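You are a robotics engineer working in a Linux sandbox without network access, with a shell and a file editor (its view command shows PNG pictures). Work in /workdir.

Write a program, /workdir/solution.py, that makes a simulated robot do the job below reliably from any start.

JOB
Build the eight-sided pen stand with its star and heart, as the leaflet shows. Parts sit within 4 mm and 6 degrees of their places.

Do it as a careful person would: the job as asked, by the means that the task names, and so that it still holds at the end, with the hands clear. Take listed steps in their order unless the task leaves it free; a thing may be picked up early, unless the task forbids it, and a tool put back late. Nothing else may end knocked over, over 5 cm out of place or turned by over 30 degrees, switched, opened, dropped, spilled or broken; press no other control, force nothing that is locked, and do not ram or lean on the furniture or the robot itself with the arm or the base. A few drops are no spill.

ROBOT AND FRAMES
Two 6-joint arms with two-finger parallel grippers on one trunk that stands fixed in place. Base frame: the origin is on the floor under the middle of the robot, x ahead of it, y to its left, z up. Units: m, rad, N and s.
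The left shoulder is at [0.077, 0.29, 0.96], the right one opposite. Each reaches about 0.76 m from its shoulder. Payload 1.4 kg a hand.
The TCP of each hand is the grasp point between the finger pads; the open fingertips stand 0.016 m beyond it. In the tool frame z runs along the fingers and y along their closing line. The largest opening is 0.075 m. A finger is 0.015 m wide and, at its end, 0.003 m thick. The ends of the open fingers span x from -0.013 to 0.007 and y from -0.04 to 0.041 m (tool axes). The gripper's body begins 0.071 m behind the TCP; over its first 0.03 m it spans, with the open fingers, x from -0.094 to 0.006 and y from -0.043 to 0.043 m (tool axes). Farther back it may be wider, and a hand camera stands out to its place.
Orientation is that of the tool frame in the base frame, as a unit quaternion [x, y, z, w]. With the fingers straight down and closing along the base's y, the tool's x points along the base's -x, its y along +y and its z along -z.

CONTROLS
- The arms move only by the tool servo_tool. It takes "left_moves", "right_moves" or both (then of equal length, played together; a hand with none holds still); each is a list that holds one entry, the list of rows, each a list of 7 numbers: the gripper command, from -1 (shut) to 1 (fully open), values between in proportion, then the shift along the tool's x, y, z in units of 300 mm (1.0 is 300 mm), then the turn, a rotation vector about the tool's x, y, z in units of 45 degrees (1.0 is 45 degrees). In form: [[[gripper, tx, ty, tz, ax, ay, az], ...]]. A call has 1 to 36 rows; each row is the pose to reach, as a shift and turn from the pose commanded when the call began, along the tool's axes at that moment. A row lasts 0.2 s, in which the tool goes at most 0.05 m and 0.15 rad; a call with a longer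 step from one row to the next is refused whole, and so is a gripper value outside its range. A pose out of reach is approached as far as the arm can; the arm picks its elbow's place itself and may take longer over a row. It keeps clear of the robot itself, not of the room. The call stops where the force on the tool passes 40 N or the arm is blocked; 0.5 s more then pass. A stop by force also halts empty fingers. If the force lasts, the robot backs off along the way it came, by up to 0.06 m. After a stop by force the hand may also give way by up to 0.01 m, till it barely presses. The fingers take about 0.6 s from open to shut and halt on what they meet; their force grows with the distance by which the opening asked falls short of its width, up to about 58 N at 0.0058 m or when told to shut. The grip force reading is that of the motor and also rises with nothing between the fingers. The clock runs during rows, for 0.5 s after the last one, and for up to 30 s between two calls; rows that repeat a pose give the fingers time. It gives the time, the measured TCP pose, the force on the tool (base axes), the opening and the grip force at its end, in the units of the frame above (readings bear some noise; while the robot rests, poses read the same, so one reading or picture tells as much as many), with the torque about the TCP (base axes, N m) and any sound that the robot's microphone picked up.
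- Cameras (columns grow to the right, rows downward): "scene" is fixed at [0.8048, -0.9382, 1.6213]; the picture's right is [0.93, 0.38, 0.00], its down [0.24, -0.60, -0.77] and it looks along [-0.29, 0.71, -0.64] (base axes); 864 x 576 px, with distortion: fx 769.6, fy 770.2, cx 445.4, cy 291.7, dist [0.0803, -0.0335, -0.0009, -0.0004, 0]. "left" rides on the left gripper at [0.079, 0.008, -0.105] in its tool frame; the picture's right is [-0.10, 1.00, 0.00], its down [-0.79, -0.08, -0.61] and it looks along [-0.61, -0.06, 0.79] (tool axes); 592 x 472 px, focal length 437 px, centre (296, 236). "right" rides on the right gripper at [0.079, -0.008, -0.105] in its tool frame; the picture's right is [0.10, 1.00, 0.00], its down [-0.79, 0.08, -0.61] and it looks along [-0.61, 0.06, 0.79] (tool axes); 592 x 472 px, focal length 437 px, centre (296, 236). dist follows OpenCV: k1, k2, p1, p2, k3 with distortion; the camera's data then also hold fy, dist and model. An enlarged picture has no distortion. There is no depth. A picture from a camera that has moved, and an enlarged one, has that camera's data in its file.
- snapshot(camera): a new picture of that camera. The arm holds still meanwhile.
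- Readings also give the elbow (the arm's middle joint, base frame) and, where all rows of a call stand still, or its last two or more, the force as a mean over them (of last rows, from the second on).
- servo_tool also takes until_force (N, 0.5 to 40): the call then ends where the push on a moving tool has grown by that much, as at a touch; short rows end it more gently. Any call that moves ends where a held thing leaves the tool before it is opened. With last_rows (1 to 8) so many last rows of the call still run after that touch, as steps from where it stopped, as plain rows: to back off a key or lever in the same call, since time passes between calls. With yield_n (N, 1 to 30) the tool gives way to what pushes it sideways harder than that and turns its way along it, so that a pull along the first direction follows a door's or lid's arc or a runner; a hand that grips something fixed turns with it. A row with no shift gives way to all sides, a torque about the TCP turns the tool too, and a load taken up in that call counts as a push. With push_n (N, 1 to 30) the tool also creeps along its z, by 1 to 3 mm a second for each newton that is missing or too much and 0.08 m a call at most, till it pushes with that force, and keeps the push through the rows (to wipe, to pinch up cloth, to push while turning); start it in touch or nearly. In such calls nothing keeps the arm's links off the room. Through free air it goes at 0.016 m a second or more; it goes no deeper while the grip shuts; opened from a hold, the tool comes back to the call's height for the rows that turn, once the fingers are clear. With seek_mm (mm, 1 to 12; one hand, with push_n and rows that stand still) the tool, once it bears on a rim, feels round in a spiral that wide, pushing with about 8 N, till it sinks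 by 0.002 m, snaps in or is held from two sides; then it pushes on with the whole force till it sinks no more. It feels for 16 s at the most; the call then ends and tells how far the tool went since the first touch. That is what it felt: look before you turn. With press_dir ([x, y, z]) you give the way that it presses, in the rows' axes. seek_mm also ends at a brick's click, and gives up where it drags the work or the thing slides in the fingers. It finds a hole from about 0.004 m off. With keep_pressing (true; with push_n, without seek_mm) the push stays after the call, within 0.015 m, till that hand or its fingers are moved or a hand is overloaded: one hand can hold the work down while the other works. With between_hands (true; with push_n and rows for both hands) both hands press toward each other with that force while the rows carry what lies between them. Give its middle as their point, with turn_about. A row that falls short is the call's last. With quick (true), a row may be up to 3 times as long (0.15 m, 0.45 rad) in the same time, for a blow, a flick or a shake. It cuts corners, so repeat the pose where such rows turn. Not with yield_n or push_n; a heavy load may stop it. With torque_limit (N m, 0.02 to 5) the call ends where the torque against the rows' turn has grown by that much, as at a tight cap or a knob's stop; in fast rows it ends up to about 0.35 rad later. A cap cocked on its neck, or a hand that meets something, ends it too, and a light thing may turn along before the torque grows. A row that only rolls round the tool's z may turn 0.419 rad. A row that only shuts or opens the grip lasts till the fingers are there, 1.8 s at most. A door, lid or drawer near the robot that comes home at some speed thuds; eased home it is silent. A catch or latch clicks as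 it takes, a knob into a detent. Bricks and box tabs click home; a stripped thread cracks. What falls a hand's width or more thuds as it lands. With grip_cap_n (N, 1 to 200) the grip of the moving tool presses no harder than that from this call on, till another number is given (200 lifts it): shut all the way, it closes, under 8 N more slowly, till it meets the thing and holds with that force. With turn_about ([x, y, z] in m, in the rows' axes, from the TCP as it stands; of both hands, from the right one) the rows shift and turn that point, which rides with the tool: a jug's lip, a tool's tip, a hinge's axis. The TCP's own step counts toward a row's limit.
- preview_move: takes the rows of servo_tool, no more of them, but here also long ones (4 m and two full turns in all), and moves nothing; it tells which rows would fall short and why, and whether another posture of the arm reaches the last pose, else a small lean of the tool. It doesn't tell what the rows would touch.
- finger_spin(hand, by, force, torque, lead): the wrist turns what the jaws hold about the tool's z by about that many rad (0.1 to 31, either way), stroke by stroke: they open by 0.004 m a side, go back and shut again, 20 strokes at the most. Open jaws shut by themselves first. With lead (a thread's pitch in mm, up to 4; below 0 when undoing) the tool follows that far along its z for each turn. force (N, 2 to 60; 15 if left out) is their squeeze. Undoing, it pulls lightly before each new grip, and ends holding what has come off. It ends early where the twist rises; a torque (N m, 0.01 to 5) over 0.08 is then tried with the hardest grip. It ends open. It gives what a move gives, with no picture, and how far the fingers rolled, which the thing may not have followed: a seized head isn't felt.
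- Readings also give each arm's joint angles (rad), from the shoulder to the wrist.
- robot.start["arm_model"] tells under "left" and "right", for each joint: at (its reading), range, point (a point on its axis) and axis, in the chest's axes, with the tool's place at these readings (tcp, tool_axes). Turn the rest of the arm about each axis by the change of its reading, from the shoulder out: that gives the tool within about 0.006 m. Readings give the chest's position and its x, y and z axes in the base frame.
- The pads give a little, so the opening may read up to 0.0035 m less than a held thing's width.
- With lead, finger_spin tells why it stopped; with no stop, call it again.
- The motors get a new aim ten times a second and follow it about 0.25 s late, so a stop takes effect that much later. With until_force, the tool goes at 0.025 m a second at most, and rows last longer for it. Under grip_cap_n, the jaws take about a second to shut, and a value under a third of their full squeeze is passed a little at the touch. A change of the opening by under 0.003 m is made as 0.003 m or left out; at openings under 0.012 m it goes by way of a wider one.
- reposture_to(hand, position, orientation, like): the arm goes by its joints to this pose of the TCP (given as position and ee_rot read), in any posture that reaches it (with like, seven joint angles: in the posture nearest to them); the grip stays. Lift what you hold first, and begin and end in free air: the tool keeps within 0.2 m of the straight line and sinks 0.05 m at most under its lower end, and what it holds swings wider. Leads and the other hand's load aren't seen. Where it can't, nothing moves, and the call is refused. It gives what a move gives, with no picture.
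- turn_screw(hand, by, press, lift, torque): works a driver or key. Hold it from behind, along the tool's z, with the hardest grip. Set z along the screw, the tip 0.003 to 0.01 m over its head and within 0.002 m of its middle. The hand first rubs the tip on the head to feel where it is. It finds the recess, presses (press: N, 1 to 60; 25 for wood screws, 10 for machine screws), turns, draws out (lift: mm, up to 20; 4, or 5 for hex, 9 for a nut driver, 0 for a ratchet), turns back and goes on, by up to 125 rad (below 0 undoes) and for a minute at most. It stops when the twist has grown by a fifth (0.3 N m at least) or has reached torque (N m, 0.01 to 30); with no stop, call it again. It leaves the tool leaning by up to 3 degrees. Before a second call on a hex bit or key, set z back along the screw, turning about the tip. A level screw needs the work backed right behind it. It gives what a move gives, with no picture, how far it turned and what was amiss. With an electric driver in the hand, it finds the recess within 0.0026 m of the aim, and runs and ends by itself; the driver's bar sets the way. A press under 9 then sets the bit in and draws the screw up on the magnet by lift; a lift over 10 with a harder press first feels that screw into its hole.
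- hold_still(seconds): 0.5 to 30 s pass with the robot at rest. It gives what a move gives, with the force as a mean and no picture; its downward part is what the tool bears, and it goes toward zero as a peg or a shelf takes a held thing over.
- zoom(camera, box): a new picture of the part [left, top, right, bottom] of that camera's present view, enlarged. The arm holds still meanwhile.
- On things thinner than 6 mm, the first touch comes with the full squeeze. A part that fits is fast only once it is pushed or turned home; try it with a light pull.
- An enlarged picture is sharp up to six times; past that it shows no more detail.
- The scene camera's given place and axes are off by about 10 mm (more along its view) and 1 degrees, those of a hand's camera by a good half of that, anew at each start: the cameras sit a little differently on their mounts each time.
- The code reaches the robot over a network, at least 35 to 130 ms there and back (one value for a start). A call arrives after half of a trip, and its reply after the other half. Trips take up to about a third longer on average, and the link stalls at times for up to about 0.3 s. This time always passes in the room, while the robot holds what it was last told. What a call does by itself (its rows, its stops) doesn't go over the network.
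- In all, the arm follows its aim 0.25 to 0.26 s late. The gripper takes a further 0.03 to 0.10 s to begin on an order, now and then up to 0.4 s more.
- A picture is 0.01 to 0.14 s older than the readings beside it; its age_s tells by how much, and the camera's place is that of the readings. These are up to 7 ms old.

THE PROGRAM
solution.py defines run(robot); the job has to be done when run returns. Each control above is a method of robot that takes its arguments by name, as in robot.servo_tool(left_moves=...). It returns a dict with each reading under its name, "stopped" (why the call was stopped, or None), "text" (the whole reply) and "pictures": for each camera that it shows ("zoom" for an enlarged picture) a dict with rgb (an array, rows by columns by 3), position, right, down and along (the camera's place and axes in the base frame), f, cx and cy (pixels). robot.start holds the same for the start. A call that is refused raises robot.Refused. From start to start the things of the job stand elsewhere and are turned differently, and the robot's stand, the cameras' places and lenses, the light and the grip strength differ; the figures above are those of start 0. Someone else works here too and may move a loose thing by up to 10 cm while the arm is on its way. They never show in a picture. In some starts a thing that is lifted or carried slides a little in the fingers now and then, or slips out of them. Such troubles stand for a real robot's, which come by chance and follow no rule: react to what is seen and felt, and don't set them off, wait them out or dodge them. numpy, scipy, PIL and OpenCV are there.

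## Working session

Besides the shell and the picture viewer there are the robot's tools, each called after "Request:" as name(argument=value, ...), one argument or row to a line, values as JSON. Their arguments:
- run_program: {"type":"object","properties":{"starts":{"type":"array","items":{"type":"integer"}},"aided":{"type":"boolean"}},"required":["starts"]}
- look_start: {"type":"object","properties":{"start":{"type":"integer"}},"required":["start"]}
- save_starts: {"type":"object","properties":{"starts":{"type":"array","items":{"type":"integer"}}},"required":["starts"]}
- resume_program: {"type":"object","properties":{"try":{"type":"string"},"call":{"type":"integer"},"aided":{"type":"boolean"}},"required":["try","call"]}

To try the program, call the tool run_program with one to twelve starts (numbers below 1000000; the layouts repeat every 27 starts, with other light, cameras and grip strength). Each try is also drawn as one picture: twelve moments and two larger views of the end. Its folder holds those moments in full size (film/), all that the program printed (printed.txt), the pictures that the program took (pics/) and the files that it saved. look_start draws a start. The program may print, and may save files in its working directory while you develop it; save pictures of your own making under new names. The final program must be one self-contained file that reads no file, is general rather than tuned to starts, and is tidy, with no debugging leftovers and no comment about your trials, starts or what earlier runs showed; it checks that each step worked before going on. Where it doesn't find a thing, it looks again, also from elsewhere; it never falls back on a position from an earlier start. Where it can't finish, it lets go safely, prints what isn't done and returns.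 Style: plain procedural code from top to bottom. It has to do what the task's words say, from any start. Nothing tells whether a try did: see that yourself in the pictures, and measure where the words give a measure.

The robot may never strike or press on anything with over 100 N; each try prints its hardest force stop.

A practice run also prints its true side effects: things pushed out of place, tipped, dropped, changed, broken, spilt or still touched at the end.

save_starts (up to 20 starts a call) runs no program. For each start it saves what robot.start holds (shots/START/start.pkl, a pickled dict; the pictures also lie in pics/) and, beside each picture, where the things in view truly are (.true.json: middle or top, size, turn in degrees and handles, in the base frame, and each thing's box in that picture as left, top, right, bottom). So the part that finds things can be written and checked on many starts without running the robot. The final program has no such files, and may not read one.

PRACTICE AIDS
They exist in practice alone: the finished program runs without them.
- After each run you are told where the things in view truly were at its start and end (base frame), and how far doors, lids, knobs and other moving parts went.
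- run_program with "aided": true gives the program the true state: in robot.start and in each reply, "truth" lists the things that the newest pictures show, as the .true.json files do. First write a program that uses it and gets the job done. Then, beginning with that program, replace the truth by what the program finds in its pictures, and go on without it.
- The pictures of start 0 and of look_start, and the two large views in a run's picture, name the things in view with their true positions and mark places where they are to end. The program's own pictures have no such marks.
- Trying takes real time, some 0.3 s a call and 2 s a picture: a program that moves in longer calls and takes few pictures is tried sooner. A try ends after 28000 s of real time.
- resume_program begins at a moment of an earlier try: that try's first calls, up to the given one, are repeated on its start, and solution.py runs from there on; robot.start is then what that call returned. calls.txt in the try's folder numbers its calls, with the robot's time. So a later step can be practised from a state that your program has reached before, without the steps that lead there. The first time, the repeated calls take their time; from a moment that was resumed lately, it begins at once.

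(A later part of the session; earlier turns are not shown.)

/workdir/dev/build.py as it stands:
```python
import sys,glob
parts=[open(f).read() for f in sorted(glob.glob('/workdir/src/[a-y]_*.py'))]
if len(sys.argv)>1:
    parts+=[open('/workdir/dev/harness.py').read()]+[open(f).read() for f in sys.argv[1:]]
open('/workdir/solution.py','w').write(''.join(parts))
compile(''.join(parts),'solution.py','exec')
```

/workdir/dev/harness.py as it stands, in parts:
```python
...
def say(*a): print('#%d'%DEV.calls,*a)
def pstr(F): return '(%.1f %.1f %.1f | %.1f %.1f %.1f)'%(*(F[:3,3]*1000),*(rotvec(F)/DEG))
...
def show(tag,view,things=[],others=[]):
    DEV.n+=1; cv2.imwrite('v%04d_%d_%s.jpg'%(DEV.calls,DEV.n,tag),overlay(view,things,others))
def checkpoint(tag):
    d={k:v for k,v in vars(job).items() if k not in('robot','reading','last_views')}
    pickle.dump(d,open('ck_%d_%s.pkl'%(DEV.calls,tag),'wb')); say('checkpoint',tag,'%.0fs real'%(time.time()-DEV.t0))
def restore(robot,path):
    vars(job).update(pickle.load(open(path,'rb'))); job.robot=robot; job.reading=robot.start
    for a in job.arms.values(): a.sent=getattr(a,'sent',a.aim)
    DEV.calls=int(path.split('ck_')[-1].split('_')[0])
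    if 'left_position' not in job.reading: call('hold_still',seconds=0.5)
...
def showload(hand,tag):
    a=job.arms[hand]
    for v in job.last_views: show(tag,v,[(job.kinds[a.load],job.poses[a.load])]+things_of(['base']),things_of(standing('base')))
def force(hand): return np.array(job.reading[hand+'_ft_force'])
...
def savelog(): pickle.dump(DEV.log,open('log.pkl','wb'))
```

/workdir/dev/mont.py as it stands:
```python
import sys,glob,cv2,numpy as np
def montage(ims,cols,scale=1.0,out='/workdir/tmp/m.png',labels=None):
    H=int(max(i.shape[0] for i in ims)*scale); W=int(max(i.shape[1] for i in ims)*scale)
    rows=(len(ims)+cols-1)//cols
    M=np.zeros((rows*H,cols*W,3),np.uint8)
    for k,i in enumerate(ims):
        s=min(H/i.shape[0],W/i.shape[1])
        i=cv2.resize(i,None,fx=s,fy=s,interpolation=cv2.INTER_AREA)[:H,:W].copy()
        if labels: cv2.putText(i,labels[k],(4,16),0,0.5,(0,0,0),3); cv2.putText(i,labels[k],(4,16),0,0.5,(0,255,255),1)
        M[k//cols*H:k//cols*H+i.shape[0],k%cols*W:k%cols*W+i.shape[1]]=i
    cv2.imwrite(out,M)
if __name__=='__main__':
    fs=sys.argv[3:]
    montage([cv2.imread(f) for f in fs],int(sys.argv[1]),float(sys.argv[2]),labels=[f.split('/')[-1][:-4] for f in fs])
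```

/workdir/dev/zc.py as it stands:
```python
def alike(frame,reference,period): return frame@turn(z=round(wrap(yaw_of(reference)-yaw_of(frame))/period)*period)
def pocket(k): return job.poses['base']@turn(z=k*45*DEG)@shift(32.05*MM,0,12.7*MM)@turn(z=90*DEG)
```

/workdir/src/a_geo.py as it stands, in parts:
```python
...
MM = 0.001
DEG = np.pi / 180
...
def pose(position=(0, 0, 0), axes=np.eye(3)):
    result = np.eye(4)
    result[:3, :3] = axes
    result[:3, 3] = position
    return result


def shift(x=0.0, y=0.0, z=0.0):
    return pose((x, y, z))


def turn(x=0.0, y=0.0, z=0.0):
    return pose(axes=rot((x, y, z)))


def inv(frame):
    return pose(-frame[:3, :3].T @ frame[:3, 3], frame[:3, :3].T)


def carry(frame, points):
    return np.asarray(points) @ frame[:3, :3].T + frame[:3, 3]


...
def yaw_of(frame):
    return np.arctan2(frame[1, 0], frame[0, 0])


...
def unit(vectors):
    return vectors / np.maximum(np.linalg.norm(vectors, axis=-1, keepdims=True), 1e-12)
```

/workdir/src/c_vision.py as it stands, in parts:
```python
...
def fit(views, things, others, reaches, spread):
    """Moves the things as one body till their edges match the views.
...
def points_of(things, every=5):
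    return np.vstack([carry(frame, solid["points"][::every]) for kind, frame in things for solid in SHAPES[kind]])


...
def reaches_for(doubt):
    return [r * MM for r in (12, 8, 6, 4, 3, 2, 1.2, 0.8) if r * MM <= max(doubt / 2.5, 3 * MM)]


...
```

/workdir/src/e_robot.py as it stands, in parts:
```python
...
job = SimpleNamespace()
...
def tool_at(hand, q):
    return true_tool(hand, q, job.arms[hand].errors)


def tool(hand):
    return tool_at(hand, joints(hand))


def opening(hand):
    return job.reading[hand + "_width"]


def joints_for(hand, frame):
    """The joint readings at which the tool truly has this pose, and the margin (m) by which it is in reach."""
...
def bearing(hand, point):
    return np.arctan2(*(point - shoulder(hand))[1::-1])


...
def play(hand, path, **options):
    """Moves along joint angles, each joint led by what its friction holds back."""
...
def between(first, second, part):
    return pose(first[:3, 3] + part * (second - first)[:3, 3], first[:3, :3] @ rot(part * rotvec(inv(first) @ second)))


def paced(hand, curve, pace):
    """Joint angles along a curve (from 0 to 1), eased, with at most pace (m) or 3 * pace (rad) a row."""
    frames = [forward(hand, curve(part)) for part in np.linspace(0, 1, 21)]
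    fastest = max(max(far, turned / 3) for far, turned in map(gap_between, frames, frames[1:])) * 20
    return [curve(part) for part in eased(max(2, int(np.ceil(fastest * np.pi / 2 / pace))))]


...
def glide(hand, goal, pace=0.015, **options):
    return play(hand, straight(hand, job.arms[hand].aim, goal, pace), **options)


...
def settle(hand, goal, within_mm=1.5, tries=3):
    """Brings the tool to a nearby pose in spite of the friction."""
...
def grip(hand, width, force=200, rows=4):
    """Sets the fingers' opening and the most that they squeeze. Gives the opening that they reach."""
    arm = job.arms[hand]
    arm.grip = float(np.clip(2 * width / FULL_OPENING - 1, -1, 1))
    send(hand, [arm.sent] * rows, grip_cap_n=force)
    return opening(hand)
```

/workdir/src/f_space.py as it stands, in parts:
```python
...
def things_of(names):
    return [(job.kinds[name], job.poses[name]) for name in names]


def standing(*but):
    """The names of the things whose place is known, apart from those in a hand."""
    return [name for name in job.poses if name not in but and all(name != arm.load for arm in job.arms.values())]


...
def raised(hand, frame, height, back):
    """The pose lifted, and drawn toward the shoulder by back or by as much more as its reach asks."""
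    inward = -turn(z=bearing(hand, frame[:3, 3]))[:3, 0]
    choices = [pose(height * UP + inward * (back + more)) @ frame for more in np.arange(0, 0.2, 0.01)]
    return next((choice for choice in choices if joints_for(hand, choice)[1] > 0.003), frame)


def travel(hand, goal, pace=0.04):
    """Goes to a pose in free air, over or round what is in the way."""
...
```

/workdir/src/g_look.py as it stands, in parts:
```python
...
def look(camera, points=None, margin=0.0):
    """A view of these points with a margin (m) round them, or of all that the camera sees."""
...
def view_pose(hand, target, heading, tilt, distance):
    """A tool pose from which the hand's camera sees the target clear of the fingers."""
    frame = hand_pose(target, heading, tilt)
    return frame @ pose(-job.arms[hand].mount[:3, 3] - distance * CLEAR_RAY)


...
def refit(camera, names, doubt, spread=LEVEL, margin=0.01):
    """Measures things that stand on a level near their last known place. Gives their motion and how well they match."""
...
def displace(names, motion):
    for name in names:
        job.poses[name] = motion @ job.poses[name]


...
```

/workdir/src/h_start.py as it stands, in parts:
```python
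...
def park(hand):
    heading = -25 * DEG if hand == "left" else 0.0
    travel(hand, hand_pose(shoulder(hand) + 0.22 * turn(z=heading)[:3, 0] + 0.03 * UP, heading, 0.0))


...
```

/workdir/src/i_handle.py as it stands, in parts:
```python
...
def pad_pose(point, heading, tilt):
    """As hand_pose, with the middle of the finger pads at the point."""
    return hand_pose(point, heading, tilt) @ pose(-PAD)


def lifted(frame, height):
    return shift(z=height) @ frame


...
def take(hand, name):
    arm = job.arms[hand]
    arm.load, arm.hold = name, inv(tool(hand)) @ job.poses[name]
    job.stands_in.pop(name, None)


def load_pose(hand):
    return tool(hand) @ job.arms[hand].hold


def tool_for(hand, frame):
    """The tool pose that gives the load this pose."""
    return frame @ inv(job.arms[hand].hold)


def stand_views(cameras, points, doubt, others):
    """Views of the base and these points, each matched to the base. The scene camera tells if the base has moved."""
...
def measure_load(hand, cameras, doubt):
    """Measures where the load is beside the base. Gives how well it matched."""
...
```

Request:
resume_program(
  try="012_start12",
  call=73,
)

```text
start 12: the program ran to its end; ended at 217 s after 52 calls; force stops 0; side effects: ps stave3 is still touched; picture: runs/013_start12/film.png
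truly, at the start (base frame, m): pen stand base middle [0.467, -0.109, 0.76], turned -135.0 degrees; card liner middle [0.583, -0.016, 0.776], turned 145.0 degrees; eight-sided rim middle [0.723, -0.273, 0.749], turned -109.0 degrees; card star middle [0.45, 0.111, 0.814], turned -42.0 degrees; card heart middle [0.493, 0.069, 0.784], turned -42.0 degrees; plain stave middle [0.325, -0.032, 0.803], turned -42.0 degrees; green stave middle [0.356, 0.003, 0.803], turned -42.0 degrees; plain stave middle [0.396, -0.033, 0.803], turned -42.0 degrees; green stave middle [0.365, -0.068, 0.803], turned -42.0 degrees; plain stave middle [0.427, 0.001, 0.803], turned -42.0 degrees; green stave middle [0.387, 0.037, 0.803], turned -42.0 degrees; plain stave middle [0.418, 0.071, 0.803], turned -42.0 degrees; green stave middle [0.458, 0.035, 0.803], turned -42.0 degrees; stave holder middle [0.405, 0.017, 0.75], turned -42.0 degrees; pen stand leaflet middle [0.723, 0.098, 0.873], turned -50.0 degrees
truly, at the end (base frame, m): pen stand base middle [0.467, -0.109, 0.76], turned -135.0 degrees; card liner middle [0.449, -0.127, 0.806], turned 142.0 degrees; eight-sided rim middle [0.723, -0.273, 0.749], turned -109.0 degrees; card star middle [0.45, 0.111, 0.814], turned -42.0 degrees; card heart middle [0.493, 0.069, 0.784], turned -42.0 degrees; plain stave middle [0.325, -0.031, 0.803], turned -42.0 degrees; green stave middle [0.356, 0.003, 0.803], turned -42.0 degrees; plain stave middle [0.396, -0.033, 0.803], turned -42.0 degrees; green stave middle [0.426, -0.153, 0.84], turned -44.0 degrees; plain stave middle [0.427, 0.001, 0.803], turned -42.0 degrees; green stave middle [0.387, 0.037, 0.803], turned -42.0 degrees; plain stave middle [0.418, 0.071, 0.803], turned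 -42.0 degrees; green stave middle [0.458, 0.035, 0.803], turned -42.0 degrees; stave holder middle [0.405, 0.017, 0.75], turned -42.0 degrees; pen stand leaflet middle [0.723, 0.098, 0.873], turned -50.0 degrees; ridge beam middle [0.761, -0.455, 0.753], turned -48.0 degrees
#73 == trial 0 0
#76 hover (-0.4 0.5 21.3 | 2.1 -4.5 0.0)
#77 share 0.72 (-1.0 -0.4 21.0 | 2.3 -4.6 -0.1)
#78 down  (2.2 0.2 14.7 | 2.1 -5.2 -0.0) [-0.9 -0.2  5.7]
#79 slide (2.5 -1.2 15.9 | 1.9 -6.1 -0.1) [ 3.4 -3.8  2.1]
#80 out   (2.2 -4.1 15.4 | 1.8 -6.1 0.2) [-0.5  1.5  0.5]
#81 in    (3.2 -0.6 15.8 | 1.4 -6.2 -0.2) [ 1.2 -3.6  0.5]
#82 home  (5.0 0.7 13.5 | -0.0 -1.4 -0.0) [-3.8  3.9  3.1]
#83 share 0.62 (4.7 0.4 13.4 | 0.0 -1.4 0.1) base (451.3 -128.9 743.1 | -0.3 -0.5 -136.1)
#84 == trial 0 1.5
#86 hover (1.2 0.9 24.8 | 2.0 -4.9 -0.1)
#87 share 0.77 (1.8 1.9 25.0 | 1.9 -4.8 -0.3)
#88 down  (2.0 0.3 13.5 | 1.8 -5.1 0.0) [0.1 0.4 3.2]
#89 slide (2.0 0.5 14.4 | 1.8 -5.8 0.2) [ 2.1 -2.3  0.7]
#90 out   (2.0 -0.6 13.6 | 2.1 -6.0 0.2) [-3.1  5.3 -2. ]
#91 in    (4.7 3.2 14.9 | 1.6 -6.6 -0.1) [ 2.1 -3.9  2.1]
#92 home  (5.5 0.9 13.2 | 0.0 -1.5 0.1) [-5.   5.9  3.3]
#93 share 0.60 (4.8 0.2 13.2 | 0.2 -1.5 0.4) base (451.3 -128.9 743.1 | -0.3 -0.5 -136.1)
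#94 == trial 0 -2
#96 hover (3.1 -1.9 25.4 | 2.0 -5.2 0.1)
#97 share 0.77 (3.2 -1.9 25.3 | 1.9 -5.1 0.0)
#98 down  (2.2 -3.0 14.8 | 2.0 -5.2 0.0) [ 0.9 -1.4  6.1]
#99 slide (2.6 -3.0 16.0 | 2.0 -6.1 0.0) [ 2.2 -2.7  2.1]
#100 out   (2.6 -5.9 15.4 | 2.0 -6.2 -0.1) [-0.2  1.9  0.5]
#101 in    (4.1 -2.2 15.8 | 1.5 -6.3 -0.3) [-0.2 -2.7  2.8]
#102 home  (4.4 -0.6 13.5 | 0.0 -1.4 -0.0) [-3.5  2.5  3.7]
#103 share 0.75 (3.8 -1.2 13.5 | 0.2 -1.2 0.1) base (451.3 -128.9 743.1 | -0.3 -0.5 -136.1)
#104 == trial 2 2
#106 hover (4.6 2.6 24.4 | 2.1 -5.0 0.1)
#107 share 0.73 (4.9 3.6 24.9 | 2.0 -4.9 -0.2)
#108 down  (3.7 2.8 15.1 | 2.1 -5.1 0.2) [ 0.1 -0.4  6.1]
#109 slide (3.9 3.0 16.5 | 2.1 -5.9 0.1) [ 3.9 -4.3  2.1]
#110 out   (4.3 -1.2 15.1 | 2.1 -6.1 0.0) [ 0.8 -0.2  1.4]
#111 in    (5.9 2.8 15.0 | 1.4 -6.2 -0.2) [ 2.6 -6.5  2.1]
#112 home  (5.0 1.0 13.6 | -0.0 -1.3 0.1) [-5.8  6.7  2.4]
#113 share 0.64 (4.4 0.8 13.5 | -0.0 -1.4 -0.4) base (451.3 -128.9 743.1 | -0.3 -0.5 -136.1)
#114 == trial -2 -3
#117 hover (-1.7 -3.7 23.1 | 1.9 -4.8 -0.2)
#118 share 0.76 (-1.8 -4.4 22.8 | 1.8 -4.7 0.1)
#119 down  (-0.5 -3.4 14.2 | 2.0 -4.9 0.2) [ 0.2 -0.7  6.9]
#120 slide (-0.1 -4.2 15.8 | 1.9 -5.9 0.1) [ 2.2 -2.7  1.6]
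#121 out   (0.5 -8.8 15.5 | 2.0 -6.2 0.1) [ 0.3  1.1 -0.1]
#122 in    (2.0 -4.9 15.9 | 1.2 -6.3 -0.3) [ 0.6 -2.8  2.5]
#123 home  (3.6 -1.5 13.5 | -0.2 -1.2 0.1) [-7.2  8.1  3.3]
#124 share 0.79 (3.7 -1.6 13.5 | 0.0 -1.1 0.5) base (451.3 -128.9 743.1 | -0.3 -0.5 -136.1)
```

```bash
cd /workdir && ls runs/013_start12/pics | head -30; python3 - <<'EOF'
import cv2,glob,numpy as np
fs=sorted(glob.glob('/workdir/runs/013_start12/pics/*zoom*.png'))
ims=[cv2.resize(cv2.imread(f)[60:260,280:540],None,fx=2.5,fy=2.5,interpolation=cv2.INTER_CUBIC) for f in fs[-10:][1::2]+fs[-1:]]
print(fs[-10:])
cv2.imwrite('/workdir/tmp/m.png',np.vstack([np.hstack(ims[:3]),np.hstack(ims[3:6])]))
EOF
```

```text
095_zoom.json
095_zoom.png
100_zoom.json
100_zoom.png
108_zoom.json
108_zoom.png
113_zoom.json
113_zoom.png
120_zoom.json
120_zoom.png
124_zoom.json
124_zoom.png
131_zoom.json
131_zoom.png
136_zoom.json
136_zoom.png
143_zoom.json
143_zoom.png
149_zoom.json
149_zoom.png
156_zoom.json
156_zoom.png
['/workdir/runs/013_start12/pics/100_zoom.png', '/workdir/runs/013_start12/pics/108_zoom.png', '/workdir/runs/013_start12/pics/113_zoom.png', '/workdir/runs/013_start12/pics/120_zoom.png', '/workdir/runs/013_start12/pics/124_zoom.png', '/workdir/runs/013_start12/pics/131_zoom.png', '/workdir/runs/013_start12/pics/136_zoom.png', '/workdir/runs/013_start12/pics/143_zoom.png', '/workdir/runs/013_start12/pics/149_zoom.png', '/workdir/runs/013_start12/pics/156_zoom.png']
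```

View /workdir/tmp/m.png

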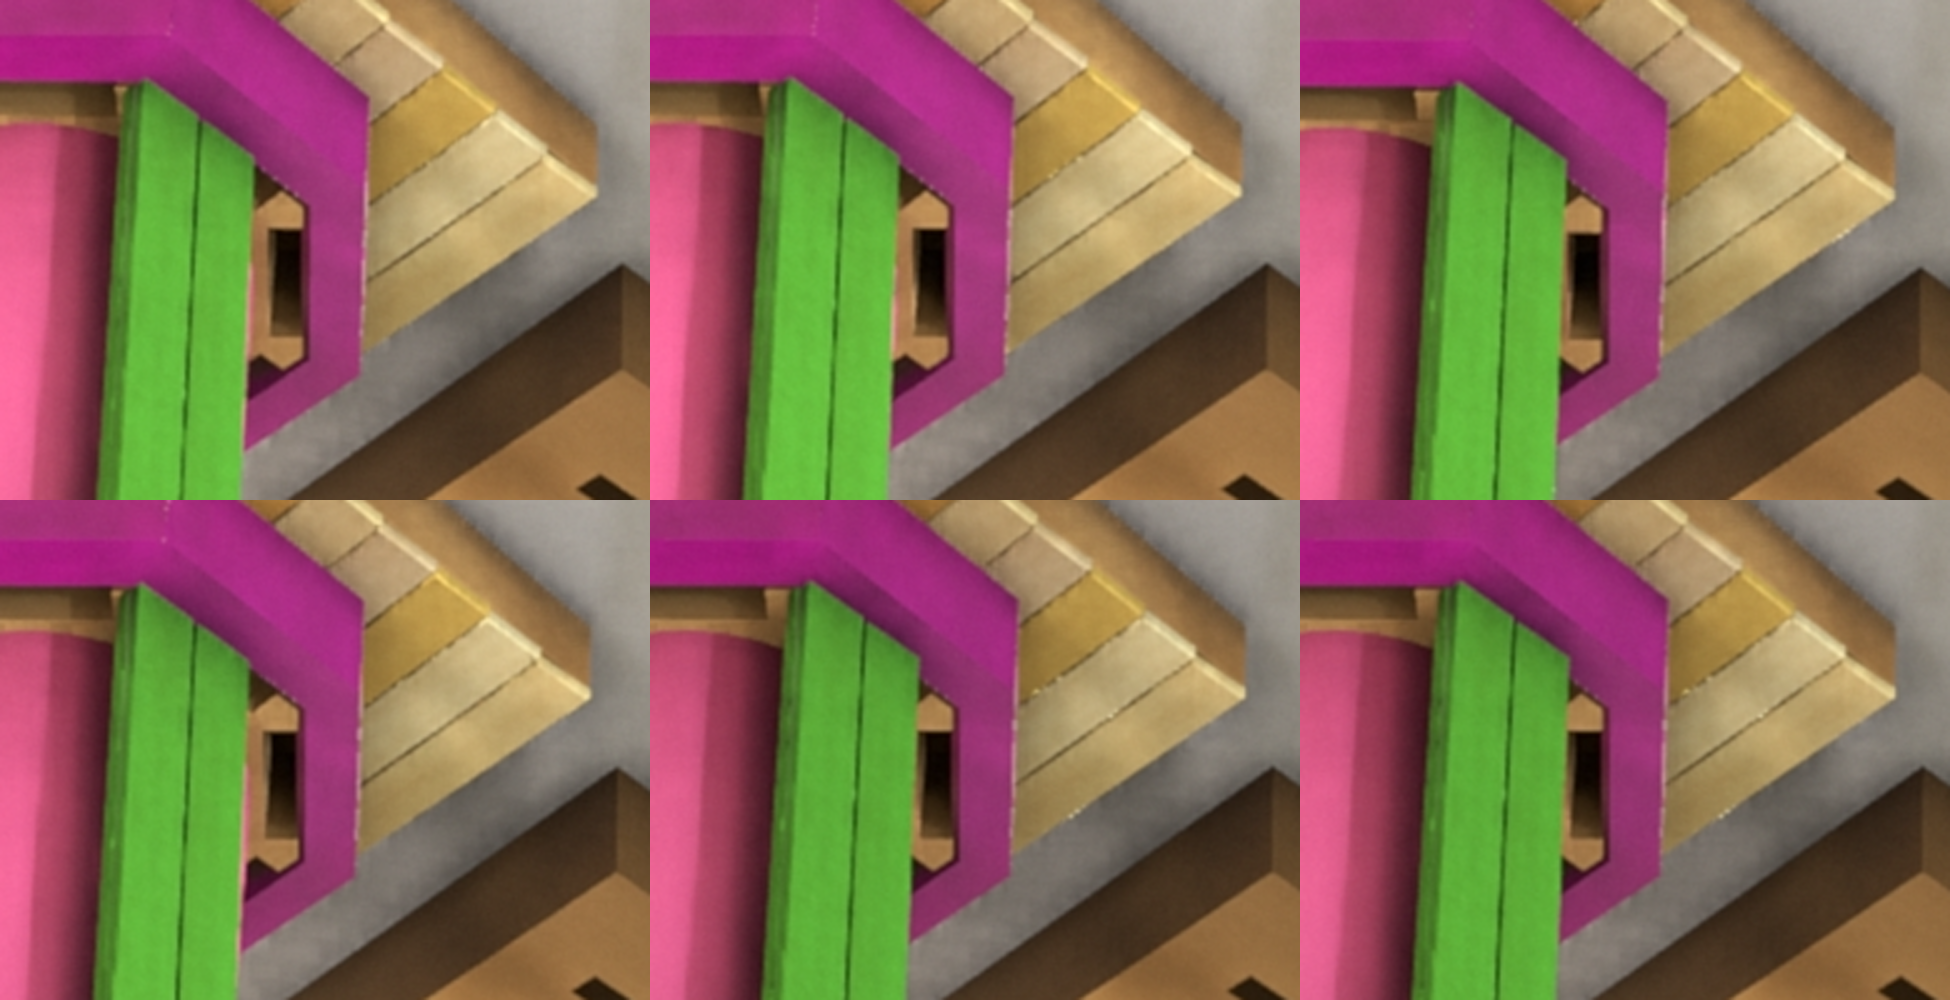

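```bash
cd /workdir && cat > dev/z1.py <<'EOF'
def run(robot):
    restore(robot,'/workdir/runs/012_start12/ck_73_hover.pkl')
    h='left'; S=load_pose(h); P=lambda:alike(pocket(0),S,np.pi)
    rel=lambda:pstr(inv(P())@load_pose(h))
    job.arms[h].hold=inv(tool(h))@P()@shift(1.6*MM,-2.3*MM,2.5*MM)@inv(P())@load_pose(h)
    def at(x,y,z,lean=0,out=0):
        "foot pose: x along, y inward, z above the ring top (of the low corner)"
        return tool_for(h,P()@shift(x*MM,y*MM,(16+z+9.75*abs(np.sin(lean*DEG)))*MM)@turn(out*DEG,lean*DEG,0))
    def go(*spots,n=4):
        path=[];a=tool_at(h,job.arms[h].aim)
        for b in spots: path+=[joints_for(h,between(a,b,(i+1)/n))[0] for i in range(n)]; a=b
        play(h,path)
    for dx,dy in ((0,0),(0,1.5),(0,-2),(2,2),(-2,-3)):
        say('== trial',dx,dy)
        go(at(-3+dx,dy-1,12,5,2)); settle(h,at(-3+dx,dy,8,5,2),1,2); say('hover',rel())
        if (dx,dy)==(0,0): say('share %.2f'%measure_load(h,['right','left'],0.0015),rel()); showload(h,'hover')
        go(at(-3+dx,dy,-4,5,2),n=7); say('down ',rel(),force(h))
        go(at(-2+dx,dy-5,-6,5,2),n=5); say('out  ',rel(),force(h))
        go(at(0+dx,dy+6,-8,5,2),n=10); say('in   ',rel(),force(h))
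        go(at(2+dx,dy-7,-10,5,2),n=10); say('out  ',rel(),force(h))
        go(at(2,0,-13,2,1),at(0,0,-17)); say('home ',rel(),force(h))
        if (dx,dy)==(0,0): say('share %.2f'%measure_load(h,['right','left'],0.003),rel()); showload(h,'home')
        go(at(0,0,5))
    savelog()
EOF
python3 dev/build.py dev/zc.py dev/z1.py
```

```text
(no output)
```

Request:
resume_program(
  try="012_start12",
  call=73,
)

```text
start 12: the program ran to its end; ended at 231 s after 48 calls; force stops 0; side effects: ps stave3 is still touched; picture: runs/014_start12/film.png
truly, at the start (base frame, m): pen stand base middle [0.467, -0.109, 0.76], turned -135.0 degrees; card liner middle [0.583, -0.016, 0.776], turned 145.0 degrees; eight-sided rim middle [0.723, -0.273, 0.749], turned -109.0 degrees; card star middle [0.45, 0.111, 0.814], turned -42.0 degrees; card heart middle [0.493, 0.069, 0.784], turned -42.0 degrees; plain stave middle [0.325, -0.032, 0.803], turned -42.0 degrees; green stave middle [0.356, 0.003, 0.803], turned -42.0 degrees; plain stave middle [0.396, -0.033, 0.803], turned -42.0 degrees; green stave middle [0.365, -0.068, 0.803], turned -42.0 degrees; plain stave middle [0.427, 0.001, 0.803], turned -42.0 degrees; green stave middle [0.387, 0.037, 0.803], turned -42.0 degrees; plain stave middle [0.418, 0.071, 0.803], turned -42.0 degrees; green stave middle [0.458, 0.035, 0.803], turned -42.0 degrees; stave holder middle [0.405, 0.017, 0.75], turned -42.0 degrees; pen stand leaflet middle [0.723, 0.098, 0.873], turned -50.0 degrees
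truly, at the end (base frame, m): pen stand base middle [0.466, -0.109, 0.76], turned -134.0 degrees; card liner middle [0.448, -0.127, 0.806], turned 145.0 degrees; eight-sided rim middle [0.723, -0.273, 0.749], turned -109.0 degrees; card star middle [0.45, 0.111, 0.814], turned -42.0 degrees; card heart middle [0.493, 0.069, 0.784], turned -42.0 degrees; plain stave middle [0.325, -0.031, 0.803], turned -42.0 degrees; green stave middle [0.356, 0.003, 0.803], turned -42.0 degrees; plain stave middle [0.396, -0.033, 0.803], turned -42.0 degrees; green stave middle [0.424, -0.152, 0.837], turned -43.0 degrees; plain stave middle [0.427, 0.001, 0.803], turned -42.0 degrees; green stave middle [0.387, 0.037, 0.803], turned -42.0 degrees; plain stave middle [0.418, 0.071, 0.803], turned -42.0 degrees; green stave middle [0.458, 0.035, 0.803], turned -42.0 degrees; stave holder middle [0.405, 0.017, 0.75], turned -42.0 degrees; pen stand leaflet middle [0.723, 0.098, 0.873], turned -50.0 degrees; ridge beam middle [0.761, -0.455, 0.753], turned -48.0 degrees
#73 == trial 0 0
#76 hover (-1.8 -0.6 27.4 | 2.0 4.7 -0.0)
#78 share 0.71 (-3.7 -0.3 26.6 | 2.1 4.7 -0.4)
#79 down  (-1.7 1.2 13.6 | 2.2 4.7 0.0) [-4.   5.3  0.9]
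#80 out   (-0.0 -1.7 12.5 | 2.5 4.7 0.2) [ 4.1 -4.3  1.5]
#81 in    (0.1 2.9 7.9 | 1.7 5.1 -0.2) [-1.1  0.6  2. ]
#82 out   (-0.8 -1.9 7.5 | 2.5 5.6 -0.2) [-3.1  6.2 -0.7]
#83 home  (0.5 1.1 1.5 | 0.1 -0.1 0.0) [ 3.3 -4.4  1.3]
#85 share 0.68 (0.4 0.6 0.1 | 0.9 0.6 -0.8)
#86 == trial 0 1.5
#89 hover (-3.8 1.4 21.5 | 2.1 5.3 -0.0)
#90 down  (-1.8 2.1 16.4 | 2.0 4.7 0.2) [ 1.5 -1.9  0.8]
#91 out   (4.2 -4.1 15.4 | 2.0 3.9 -0.0) [ 0.5 -0.4 -0.7]
#92 in    (6.9 1.1 15.0 | 1.4 3.8 0.0) [-4.5  3.   1.5]
#93 out   (6.8 -3.9 15.1 | 2.1 3.9 0.4) [-0.4  2.3  1.1]
#94 home  (7.6 -0.7 14.9 | -0.2 -1.9 0.3) [ 2.5 -3.7  4.4]
#95 == trial 0 -2
#98 hover (-2.8 -1.7 24.5 | 2.0 4.9 0.2)
#99 down  (-1.4 -1.3 13.2 | 2.0 4.7 0.1) [ 1.  -0.4  1.3]
#100 out   (-0.1 -2.7 11.0 | 2.5 5.0 0.2) [ 3.9 -2.   2.6]
#101 in    (0.2 1.4 7.0 | 1.8 5.1 -0.2) [ 2.4 -4.8  1.3]
#102 out   (-0.8 -2.6 6.3 | 2.8 5.7 -0.4) [-2.3  5.8 -0.3]
#103 home  (1.2 0.5 0.4 | -0.0 -0.2 -0.1) [ 4.3 -6.8  0.5]
#104 == trial 2 2
#107 hover (-2.3 2.3 20.8 | 2.0 5.5 -0.1)
#108 down  (1.1 0.4 16.4 | 1.9 4.4 -0.0) [ 2.6 -4.5  0.9]
#109 out   (4.7 -2.7 15.4 | 1.9 4.1 0.2) [-0.9  2.3  0.8]
#110 in    (8.9 2.2 15.3 | 1.3 3.8 -0.1) [-2.1  0.3  2.6]
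#111 out   (8.3 -1.9 14.9 | 2.4 4.2 0.1) [-3.2  5.3  0.2]
#112 home  (8.9 1.1 15.0 | 0.1 -1.9 -0.0) [ 2.2 -3.3  4.1]
#113 == trial -2 -3
#115 hover (-4.8 -2.7 25.6 | 2.1 5.0 -0.0)
#116 down  (-5.4 -2.9 15.2 | 2.1 4.9 -0.0) [ 2.7 -4.4  1.8]
#117 out   (1.1 -7.4 15.8 | 1.8 4.1 0.0) [0.6 0.1 1.7]
#118 in    (2.4 -3.4 15.1 | 1.3 4.1 -0.4) [-0.3 -0.2  5.9]
#119 out   (2.6 -6.5 15.3 | 2.3 4.5 0.4) [-2.9  5.6  0.2]
#120 home  (6.1 -3.1 15.3 | -0.4 -1.6 -0.1) [ 1.5 -2.7  4.1]
```

```bash
cd /workdir && cat >> dev/zc.py <<'EOF'
def go(h,*spots,n=4):
    path=[];a=tool_at(h,job.arms[h].aim)
    for b in spots: path+=[joints_for(h,between(a,b,(i+1)/n))[0] for i in range(n)]; a=b
    return play(h,path)
def seen(name,cams,P,tag):
    th=things_of([name]); vs=stand_views(cams,points_of(th),0.004,things_of(standing('base')))
    m,s=fit(vs,th,things_of(standing(name)),reaches_for(0.02),[.001,.001,.002,.1,.05,.05]); displace([name],m)
    say(tag,'%.2f'%s,pstr(inv(P())@job.poses[name]))
    for v in vs: show(tag,v,things_of([name,'base']),things_of(standing(name,'base')))
EOF
cat > dev/z1.py <<'EOF'
def run(robot):
    restore(robot,'/workdir/runs/012_start12/ck_73_hover.pkl')
    h='left'; S=load_pose(h); P=lambda:alike(pocket(0),S,np.pi); name=job.arms[h].load
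    rel=lambda:pstr(inv(P())@load_pose(h))
    job.arms[h].hold=inv(tool(h))@P()@shift(1.6*MM,-2.3*MM,2.5*MM)@inv(P())@load_pose(h)
    def at(x,y,z,lean=0,out=0):
        return tool_for(h,P()@shift(x*MM,y*MM,(16+z+9.75*abs(np.sin(lean*DEG)))*MM)@turn(out*DEG,lean*DEG,0))
    for dy in (0,-1,1,-2,2):
        go(h,at(-3,dy-1,12,5,2)); settle(h,at(-3,dy,9,5,2),1,2); say('hover',rel())
        if dy==0: say('share %.2f'%measure_load(h,['right','left'],0.0015),rel())
        go(h,at(-3,dy,-2,5,2),at(-1.5,dy,-9,4,2),n=5); say('down ',rel(),force(h))
        if (inv(P())@load_pose(h))[2,3]<0.012: break
    go(h,at(0,0,-13,1,0),at(0,0,-17)); say('home ',rel(),force(h))
    job.poses[name]=load_pose(h); T=tool(h)
    grip(h,0.014); job.arms[h].load=None; job.stands_in[name]='base'
    go(h,lifted(T,0.035),n=6)
    seen(name,['right','left'],P,'released'); checkpoint('one')
    for y in (-0.02,0.012):
        go(h,pose(P()[:3,:3]@(0,(inv(P())@job.poses[name]@shift(z=.11))[1,3],0))@lifted(T,0.035)); go(h,pose(P()[:3,:3]@(0,(inv(P())@job.poses[name]@shift(z=.11))[1,3],0))@lifted(T,0.008),n=6)
        go(h,pose(P()[:3,:3]@(0,y,0))@lifted(T,0.008),n=8); say(pstr(inv(P())@tool(h)),force(h)); seen(name,['right','left'],P,'pushed'); go(h,lifted(tool(h),0.03),n=6)
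        seen(name,['right','left'],P,'after')
    park(h)
    h='right'; park(h); R=job.poses['rim']; b=bearing(h,R[:3,3])
    travel(h,view_pose(h,R[:3,3],b,45*DEG,0.25))
    m,s=refit(h,['rim'],0.02); say('rim',s,pstr(m@R)); displace(['rim'],m); R=job.poses['rim']
    show('rim',look(h,points_of(things_of(['rim'])),0.005),things_of(['rim']))
    checkpoint('rim')
EOF
python3 dev/build.py dev/zc.py dev/z1.py
```

```text
(no output)
```

Request:
resume_program(
  try="012_start12",
  call=73,
)

```text
start 12: the program ran to its end; ended at 163 s after 31 calls; force stops 0; side effects: none; picture: runs/015_start12/film.png
truly, at the start (base frame, m): pen stand base middle [0.467, -0.109, 0.76], turned -135.0 degrees; card liner middle [0.583, -0.016, 0.776], turned 145.0 degrees; eight-sided rim middle [0.723, -0.273, 0.749], turned -109.0 degrees; card star middle [0.45, 0.111, 0.814], turned -42.0 degrees; card heart middle [0.493, 0.069, 0.784], turned -42.0 degrees; plain stave middle [0.325, -0.032, 0.803], turned -42.0 degrees; green stave middle [0.356, 0.003, 0.803], turned -42.0 degrees; plain stave middle [0.396, -0.033, 0.803], turned -42.0 degrees; green stave middle [0.365, -0.068, 0.803], turned -42.0 degrees; plain stave middle [0.427, 0.001, 0.803], turned -42.0 degrees; green stave middle [0.387, 0.037, 0.803], turned -42.0 degrees; plain stave middle [0.418, 0.071, 0.803], turned -42.0 degrees; green stave middle [0.458, 0.035, 0.803], turned -42.0 degrees; stave holder middle [0.405, 0.017, 0.75], turned -42.0 degrees; pen stand leaflet middle [0.723, 0.098, 0.873], turned -50.0 degrees
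truly, at the end (base frame, m): pen stand base middle [0.467, -0.109, 0.76], turned -135.0 degrees; card liner middle [0.449, -0.127, 0.806], turned 139.0 degrees; eight-sided rim middle [0.723, -0.273, 0.749], turned -109.0 degrees; card star middle [0.45, 0.111, 0.814], turned -42.0 degrees; card heart middle [0.493, 0.069, 0.784], turned -42.0 degrees; plain stave middle [0.325, -0.031, 0.803], turned -42.0 degrees; green stave middle [0.356, 0.003, 0.803], turned -42.0 degrees; plain stave middle [0.396, -0.033, 0.803], turned -42.0 degrees; green stave middle [0.427, -0.148, 0.811], turned -45.0 degrees; plain stave middle [0.427, 0.001, 0.803], turned -42.0 degrees; green stave middle [0.387, 0.037, 0.803], turned -42.0 degrees; plain stave middle [0.418, 0.071, 0.803], turned -42.0 degrees; green stave middle [0.458, 0.035, 0.803], turned -42.0 degrees; ridge beam middle [0.761, -0.455, 0.753], turned -48.0 degrees; roof half middle [0.831, -0.385, 0.755], turned -135.0 degrees; roof half middle [0.92, -0.296, 0.755], turned -135.0 degrees
#75 hover (-3.0 -0.3 26.1 | 2.1 5.0 0.0)
#77 share 0.72 (-4.0 -0.1 25.5 | 2.3 5.1 -0.5)
#78 down  (0.8 1.3 11.3 | 2.2 3.4 0.1) [ 3.9 -4.5  2.1]
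#79 home  (1.4 0.5 2.7 | 0.3 -0.5 -0.1) [ 2.9 -4.3  2.3]
#83 released 0.84 (0.8 0.3 2.7 | 1.2 0.0 -1.4)
#83 checkpoint one 15s real
#86 (-7.2 -10.5 112.9 | -2.3 145.5 3.8) [-2.3  5.9 -0.8]
#88 pushed 0.75 (0.5 0.8 2.7 | 2.6 -0.2 0.2)
#91 after 0.92 (0.5 0.8 1.9 | 3.8 1.2 -2.0)
#94 (-6.4 11.5 109.0 | -1.5 145.5 1.9) [ 0.1 -1.3 -0.2]
#96 pushed 0.54 (0.3 0.5 1.9 | -2.1 0.2 -2.0)
#99 after 0.88 (-0.1 0.1 1.5 | -0.8 0.8 -2.7)
#103 rim 0.8111111111111111 (721.8 -273.5 740.7 | -0.0 -0.0 25.3)
#104 checkpoint rim 31s real
```

```bash
cd /workdir && ls runs/015_start12/*.jpg && python3 dev/mont.py 3 0.9 runs/015_start12/v0083*.jpg runs/015_start12/v0091*.jpg runs/015_start12/v0096*8*.jpg runs/015_start12/v0104*.jpg
```

```text
runs/015_start12/v0083_1_released.jpg
runs/015_start12/v0083_2_released.jpg
runs/015_start12/v0088_3_pushed.jpg
runs/015_start12/v0088_4_pushed.jpg
runs/015_start12/v0091_5_after.jpg
runs/015_start12/v0096_6_pushed.jpg
runs/015_start12/v0096_7_pushed.jpg
runs/015_start12/v0099_8_after.jpg
runs/015_start12/v0104_9_rim.jpg[ WARN:0@0.009] global loadsave.cpp:275 findDecoder imread_('runs/015_start12/v0096*8*.jpg'): can't open/read file: check file path/integrity
Traceback (most recent call last):
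  File "/workdir/dev/mont.py", line 14, in <module>
    montage([cv2.imread(f) for f in fs],int(sys.argv[1]),float(sys.argv[2]),labels=[f.split('/')[-1][:-4] for f in fs])
    ~~~~~~~^^^^^^^^^^^^^^^^^^^^^^^^^^^^^^^^^^^^^^^^^^^^^^^^^^^^^^^^^^^^^^^^^^^^^^^^^^^^^^^^^^^^^^^^^^^^^^^^^^^^^^^^^^^^
  File "/workdir/dev/mont.py", line 3, in montage
    H=int(max(i.shape[0] for i in ims)*scale); W=int(max(i.shape[1] for i in ims)*scale)
          ~~~^^^^^^^^^^^^^^^^^^^^^^^^^
  File "/workdir/dev/mont.py", line 3, in <genexpr>
    H=int(max(i.shape[0] for i in ims)*scale); W=int(max(i.shape[1] for i in ims)*scale)
              ^^^^^^^
AttributeError: 'NoneType' object has no attribute 'shape'
```

View /workdir/tmp/m.png

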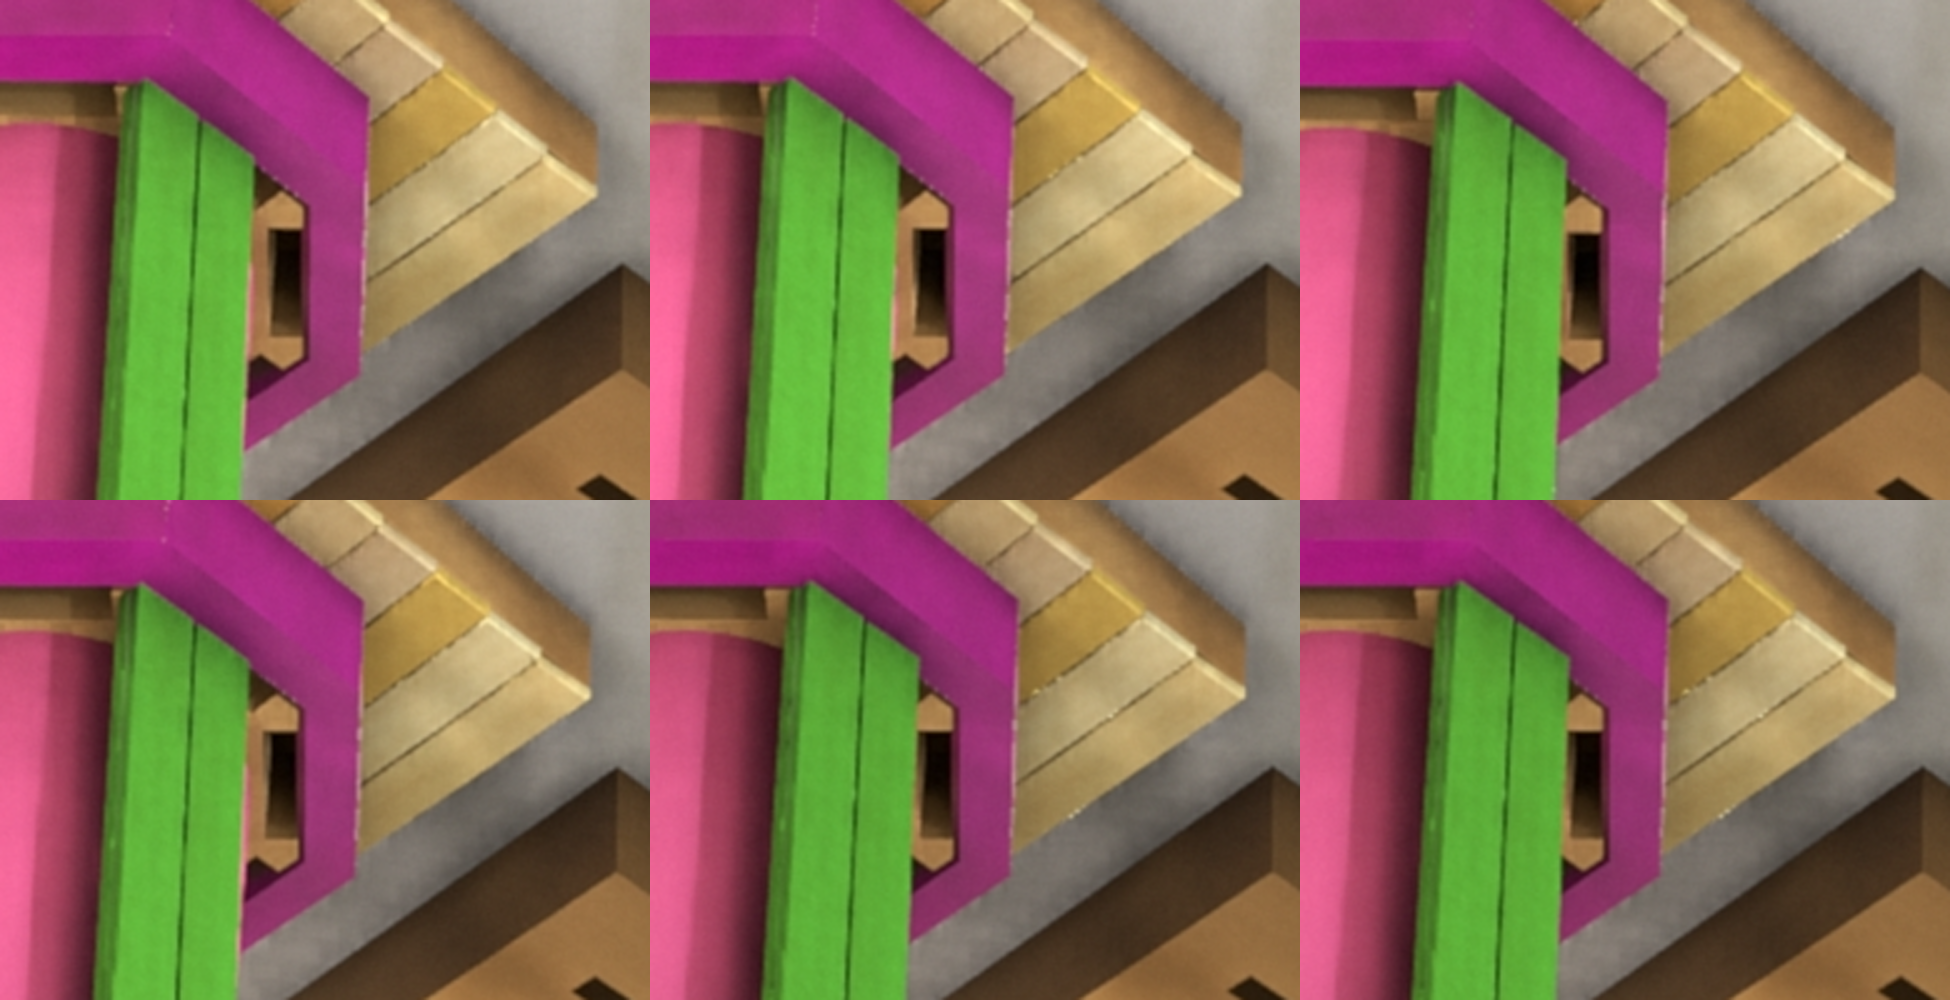

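```bash
cd /workdir && python3 dev/mont.py 3 0.8 runs/015_start12/v0083*.jpg runs/015_start12/v0091*.jpg runs/015_start12/v0096_6*.jpg runs/015_start12/v0099*.jpg runs/015_start12/v0104*.jpg
```

```text
(no output)
```

View /workdir/tmp/m.png

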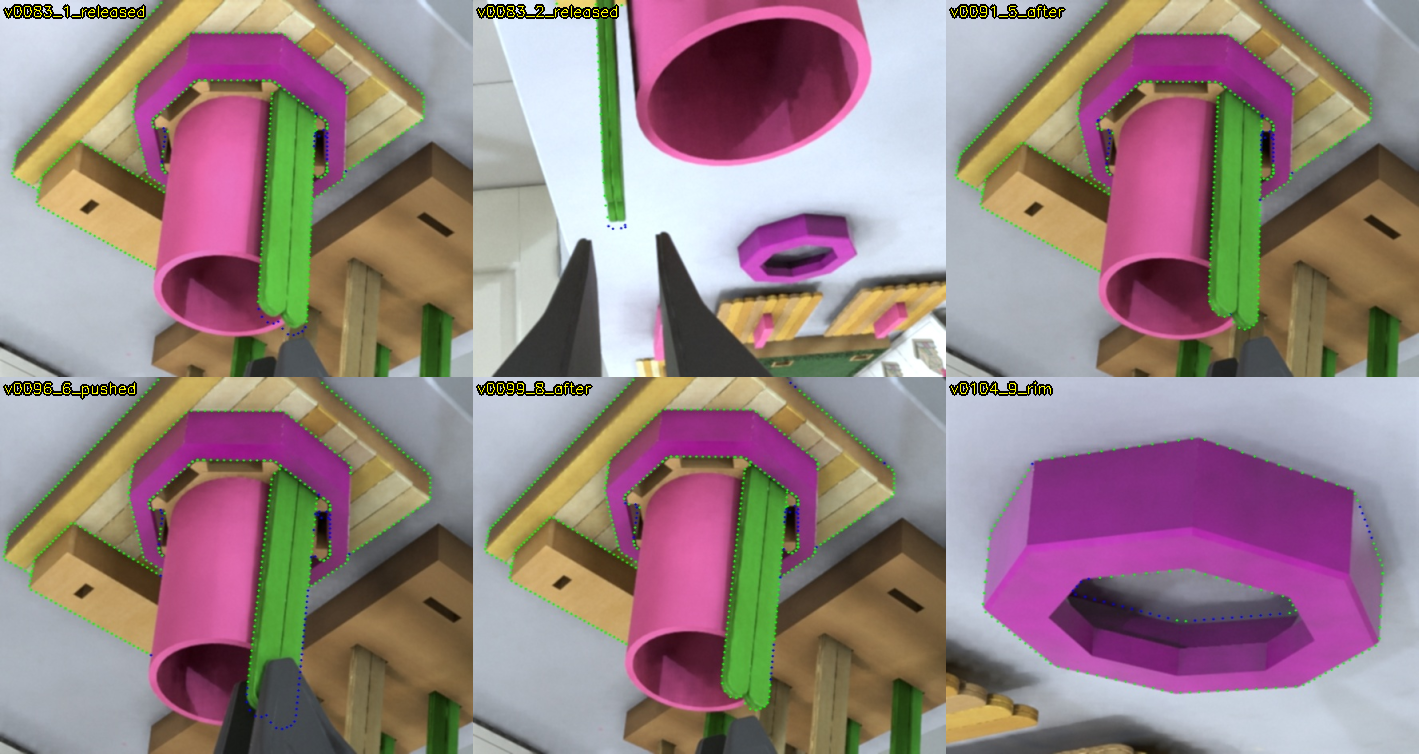

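```bash
cd /workdir && cat > dev/z1.py <<'EOF'
def run(robot):
    restore(robot,'/workdir/runs/015_start12/ck_104_rim.pkl')
    h='right'; R=job.poses['rim']; b=bearing(h,R[:3,3])
    W=alike(R,turn(z=b),45*DEG); p=carry(W,[0,0.0333,0.0185]); G=pad_pose(p,yaw_of(W),50*DEG)
    say('reach',joints_for(h,G)[1]); grip(h,0.03)
    travel(h,raised(h,G,0.04,0.0)); settle(h,lifted(G,0.022),1.5); show('pre',look(h),things_of(['rim'])); go(h,G,n=6); say('at',pstr(inv(G)@tool(h)))
    say('width',grip(h,0,30,6)); take(h,'rim'); glide(h,raised(h,G,0.1,0.05)); say(opening(h))
    show('held',look(h),[('rim',load_pose(h))])
    rng=np.random.default_rng(0); cam=job.scene_camera[:3,3]; hold=job.arms[h].hold
    for want in (10,35,60):
        best=None
        for q in rng.uniform([-.3,-.2,.8,-1.3,.3,-1.9],[.4,.8,2,1.2,2.8,1.9],(6000,6)):
            T=tool_at(h,q); L=T@hold; d=unit(cam-L[:3,3]); ang=np.arccos(-L[:3,2]@d)/DEG
            if not(0.92<L[2,3]<1.05 and .35<L[0,3]<.62 and -.45<L[1,3]<-.15) or T[:3,2]@d<-0.1: continue
            c=abs(ang-want)+5*np.abs(q-job.arms[h].aim).max()
            if best is None or c<best[0]: best=(c,q,ang)
        a=job.arms[h].aim; say(want,best[2],play(h,paced(h,lambda t:a+t*(best[1]-a),0.03)))
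        v=look('scene',points_of([('rim',load_pose(h))]),0.012); show('under',v)
        pickle.dump((v,load_pose(h)),open('under%d.pkl'%want,'wb'))
EOF
python3 dev/build.py dev/zc.py dev/z1.py
```

```text
(no output)
```

Request:
resume_program(
  try="015_start12",
  call=104,
)

```text
start 12: the program ran to its end; ended at 206 s after 17 calls; force stops 0; side effects: ps rim is still touched; picture: runs/016_start12/film.png
truly, at the start (base frame, m): pen stand base middle [0.467, -0.109, 0.76], turned -135.0 degrees; card liner middle [0.583, -0.016, 0.776], turned 145.0 degrees; eight-sided rim middle [0.723, -0.273, 0.749], turned -109.0 degrees; card star middle [0.45, 0.111, 0.814], turned -42.0 degrees; card heart middle [0.493, 0.069, 0.784], turned -42.0 degrees; plain stave middle [0.325, -0.032, 0.803], turned -42.0 degrees; green stave middle [0.356, 0.003, 0.803], turned -42.0 degrees; plain stave middle [0.396, -0.033, 0.803], turned -42.0 degrees; green stave middle [0.365, -0.068, 0.803], turned -42.0 degrees; plain stave middle [0.427, 0.001, 0.803], turned -42.0 degrees; green stave middle [0.387, 0.037, 0.803], turned -42.0 degrees; plain stave middle [0.418, 0.071, 0.803], turned -42.0 degrees; green stave middle [0.458, 0.035, 0.803], turned -42.0 degrees; stave holder middle [0.405, 0.017, 0.75], turned -42.0 degrees; pen stand leaflet middle [0.723, 0.098, 0.873], turned -50.0 degrees
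truly, at the end (base frame, m): pen stand base middle [0.467, -0.109, 0.76], turned -135.0 degrees; card liner middle [0.449, -0.127, 0.806], turned 139.0 degrees; eight-sided rim middle [0.526, -0.319, 1.019], turned -10.0 degrees; card heart middle [0.493, 0.069, 0.784], turned -42.0 degrees; plain stave middle [0.325, -0.031, 0.803], turned -42.0 degrees; green stave middle [0.356, 0.003, 0.803], turned -42.0 degrees; plain stave middle [0.396, -0.033, 0.803], turned -42.0 degrees; green stave middle [0.427, -0.148, 0.811], turned -45.0 degrees; green stave middle [0.387, 0.037, 0.803], turned -42.0 degrees; stave holder middle [0.405, 0.017, 0.75], turned -42.0 degrees; ridge beam middle [0.761, -0.455, 0.753], turned -48.0 degrees; roof half middle [0.831, -0.385, 0.755], turned -135.0 degrees
#104 reach 0.014776429820136161
#111 at (3.0 0.3 0.3 | 0.1 0.1 -0.1)
#112 width 0.0144
#113 0.0143
#116 10 39.76161806861892 None
#118 35 36.25242819065025 None
#120 60 59.63914799873368 None
```

```bash
cd /workdir && python3 dev/mont.py 3 0.8 runs/016_start12/v*.jpg
```

```text
(no output)
```

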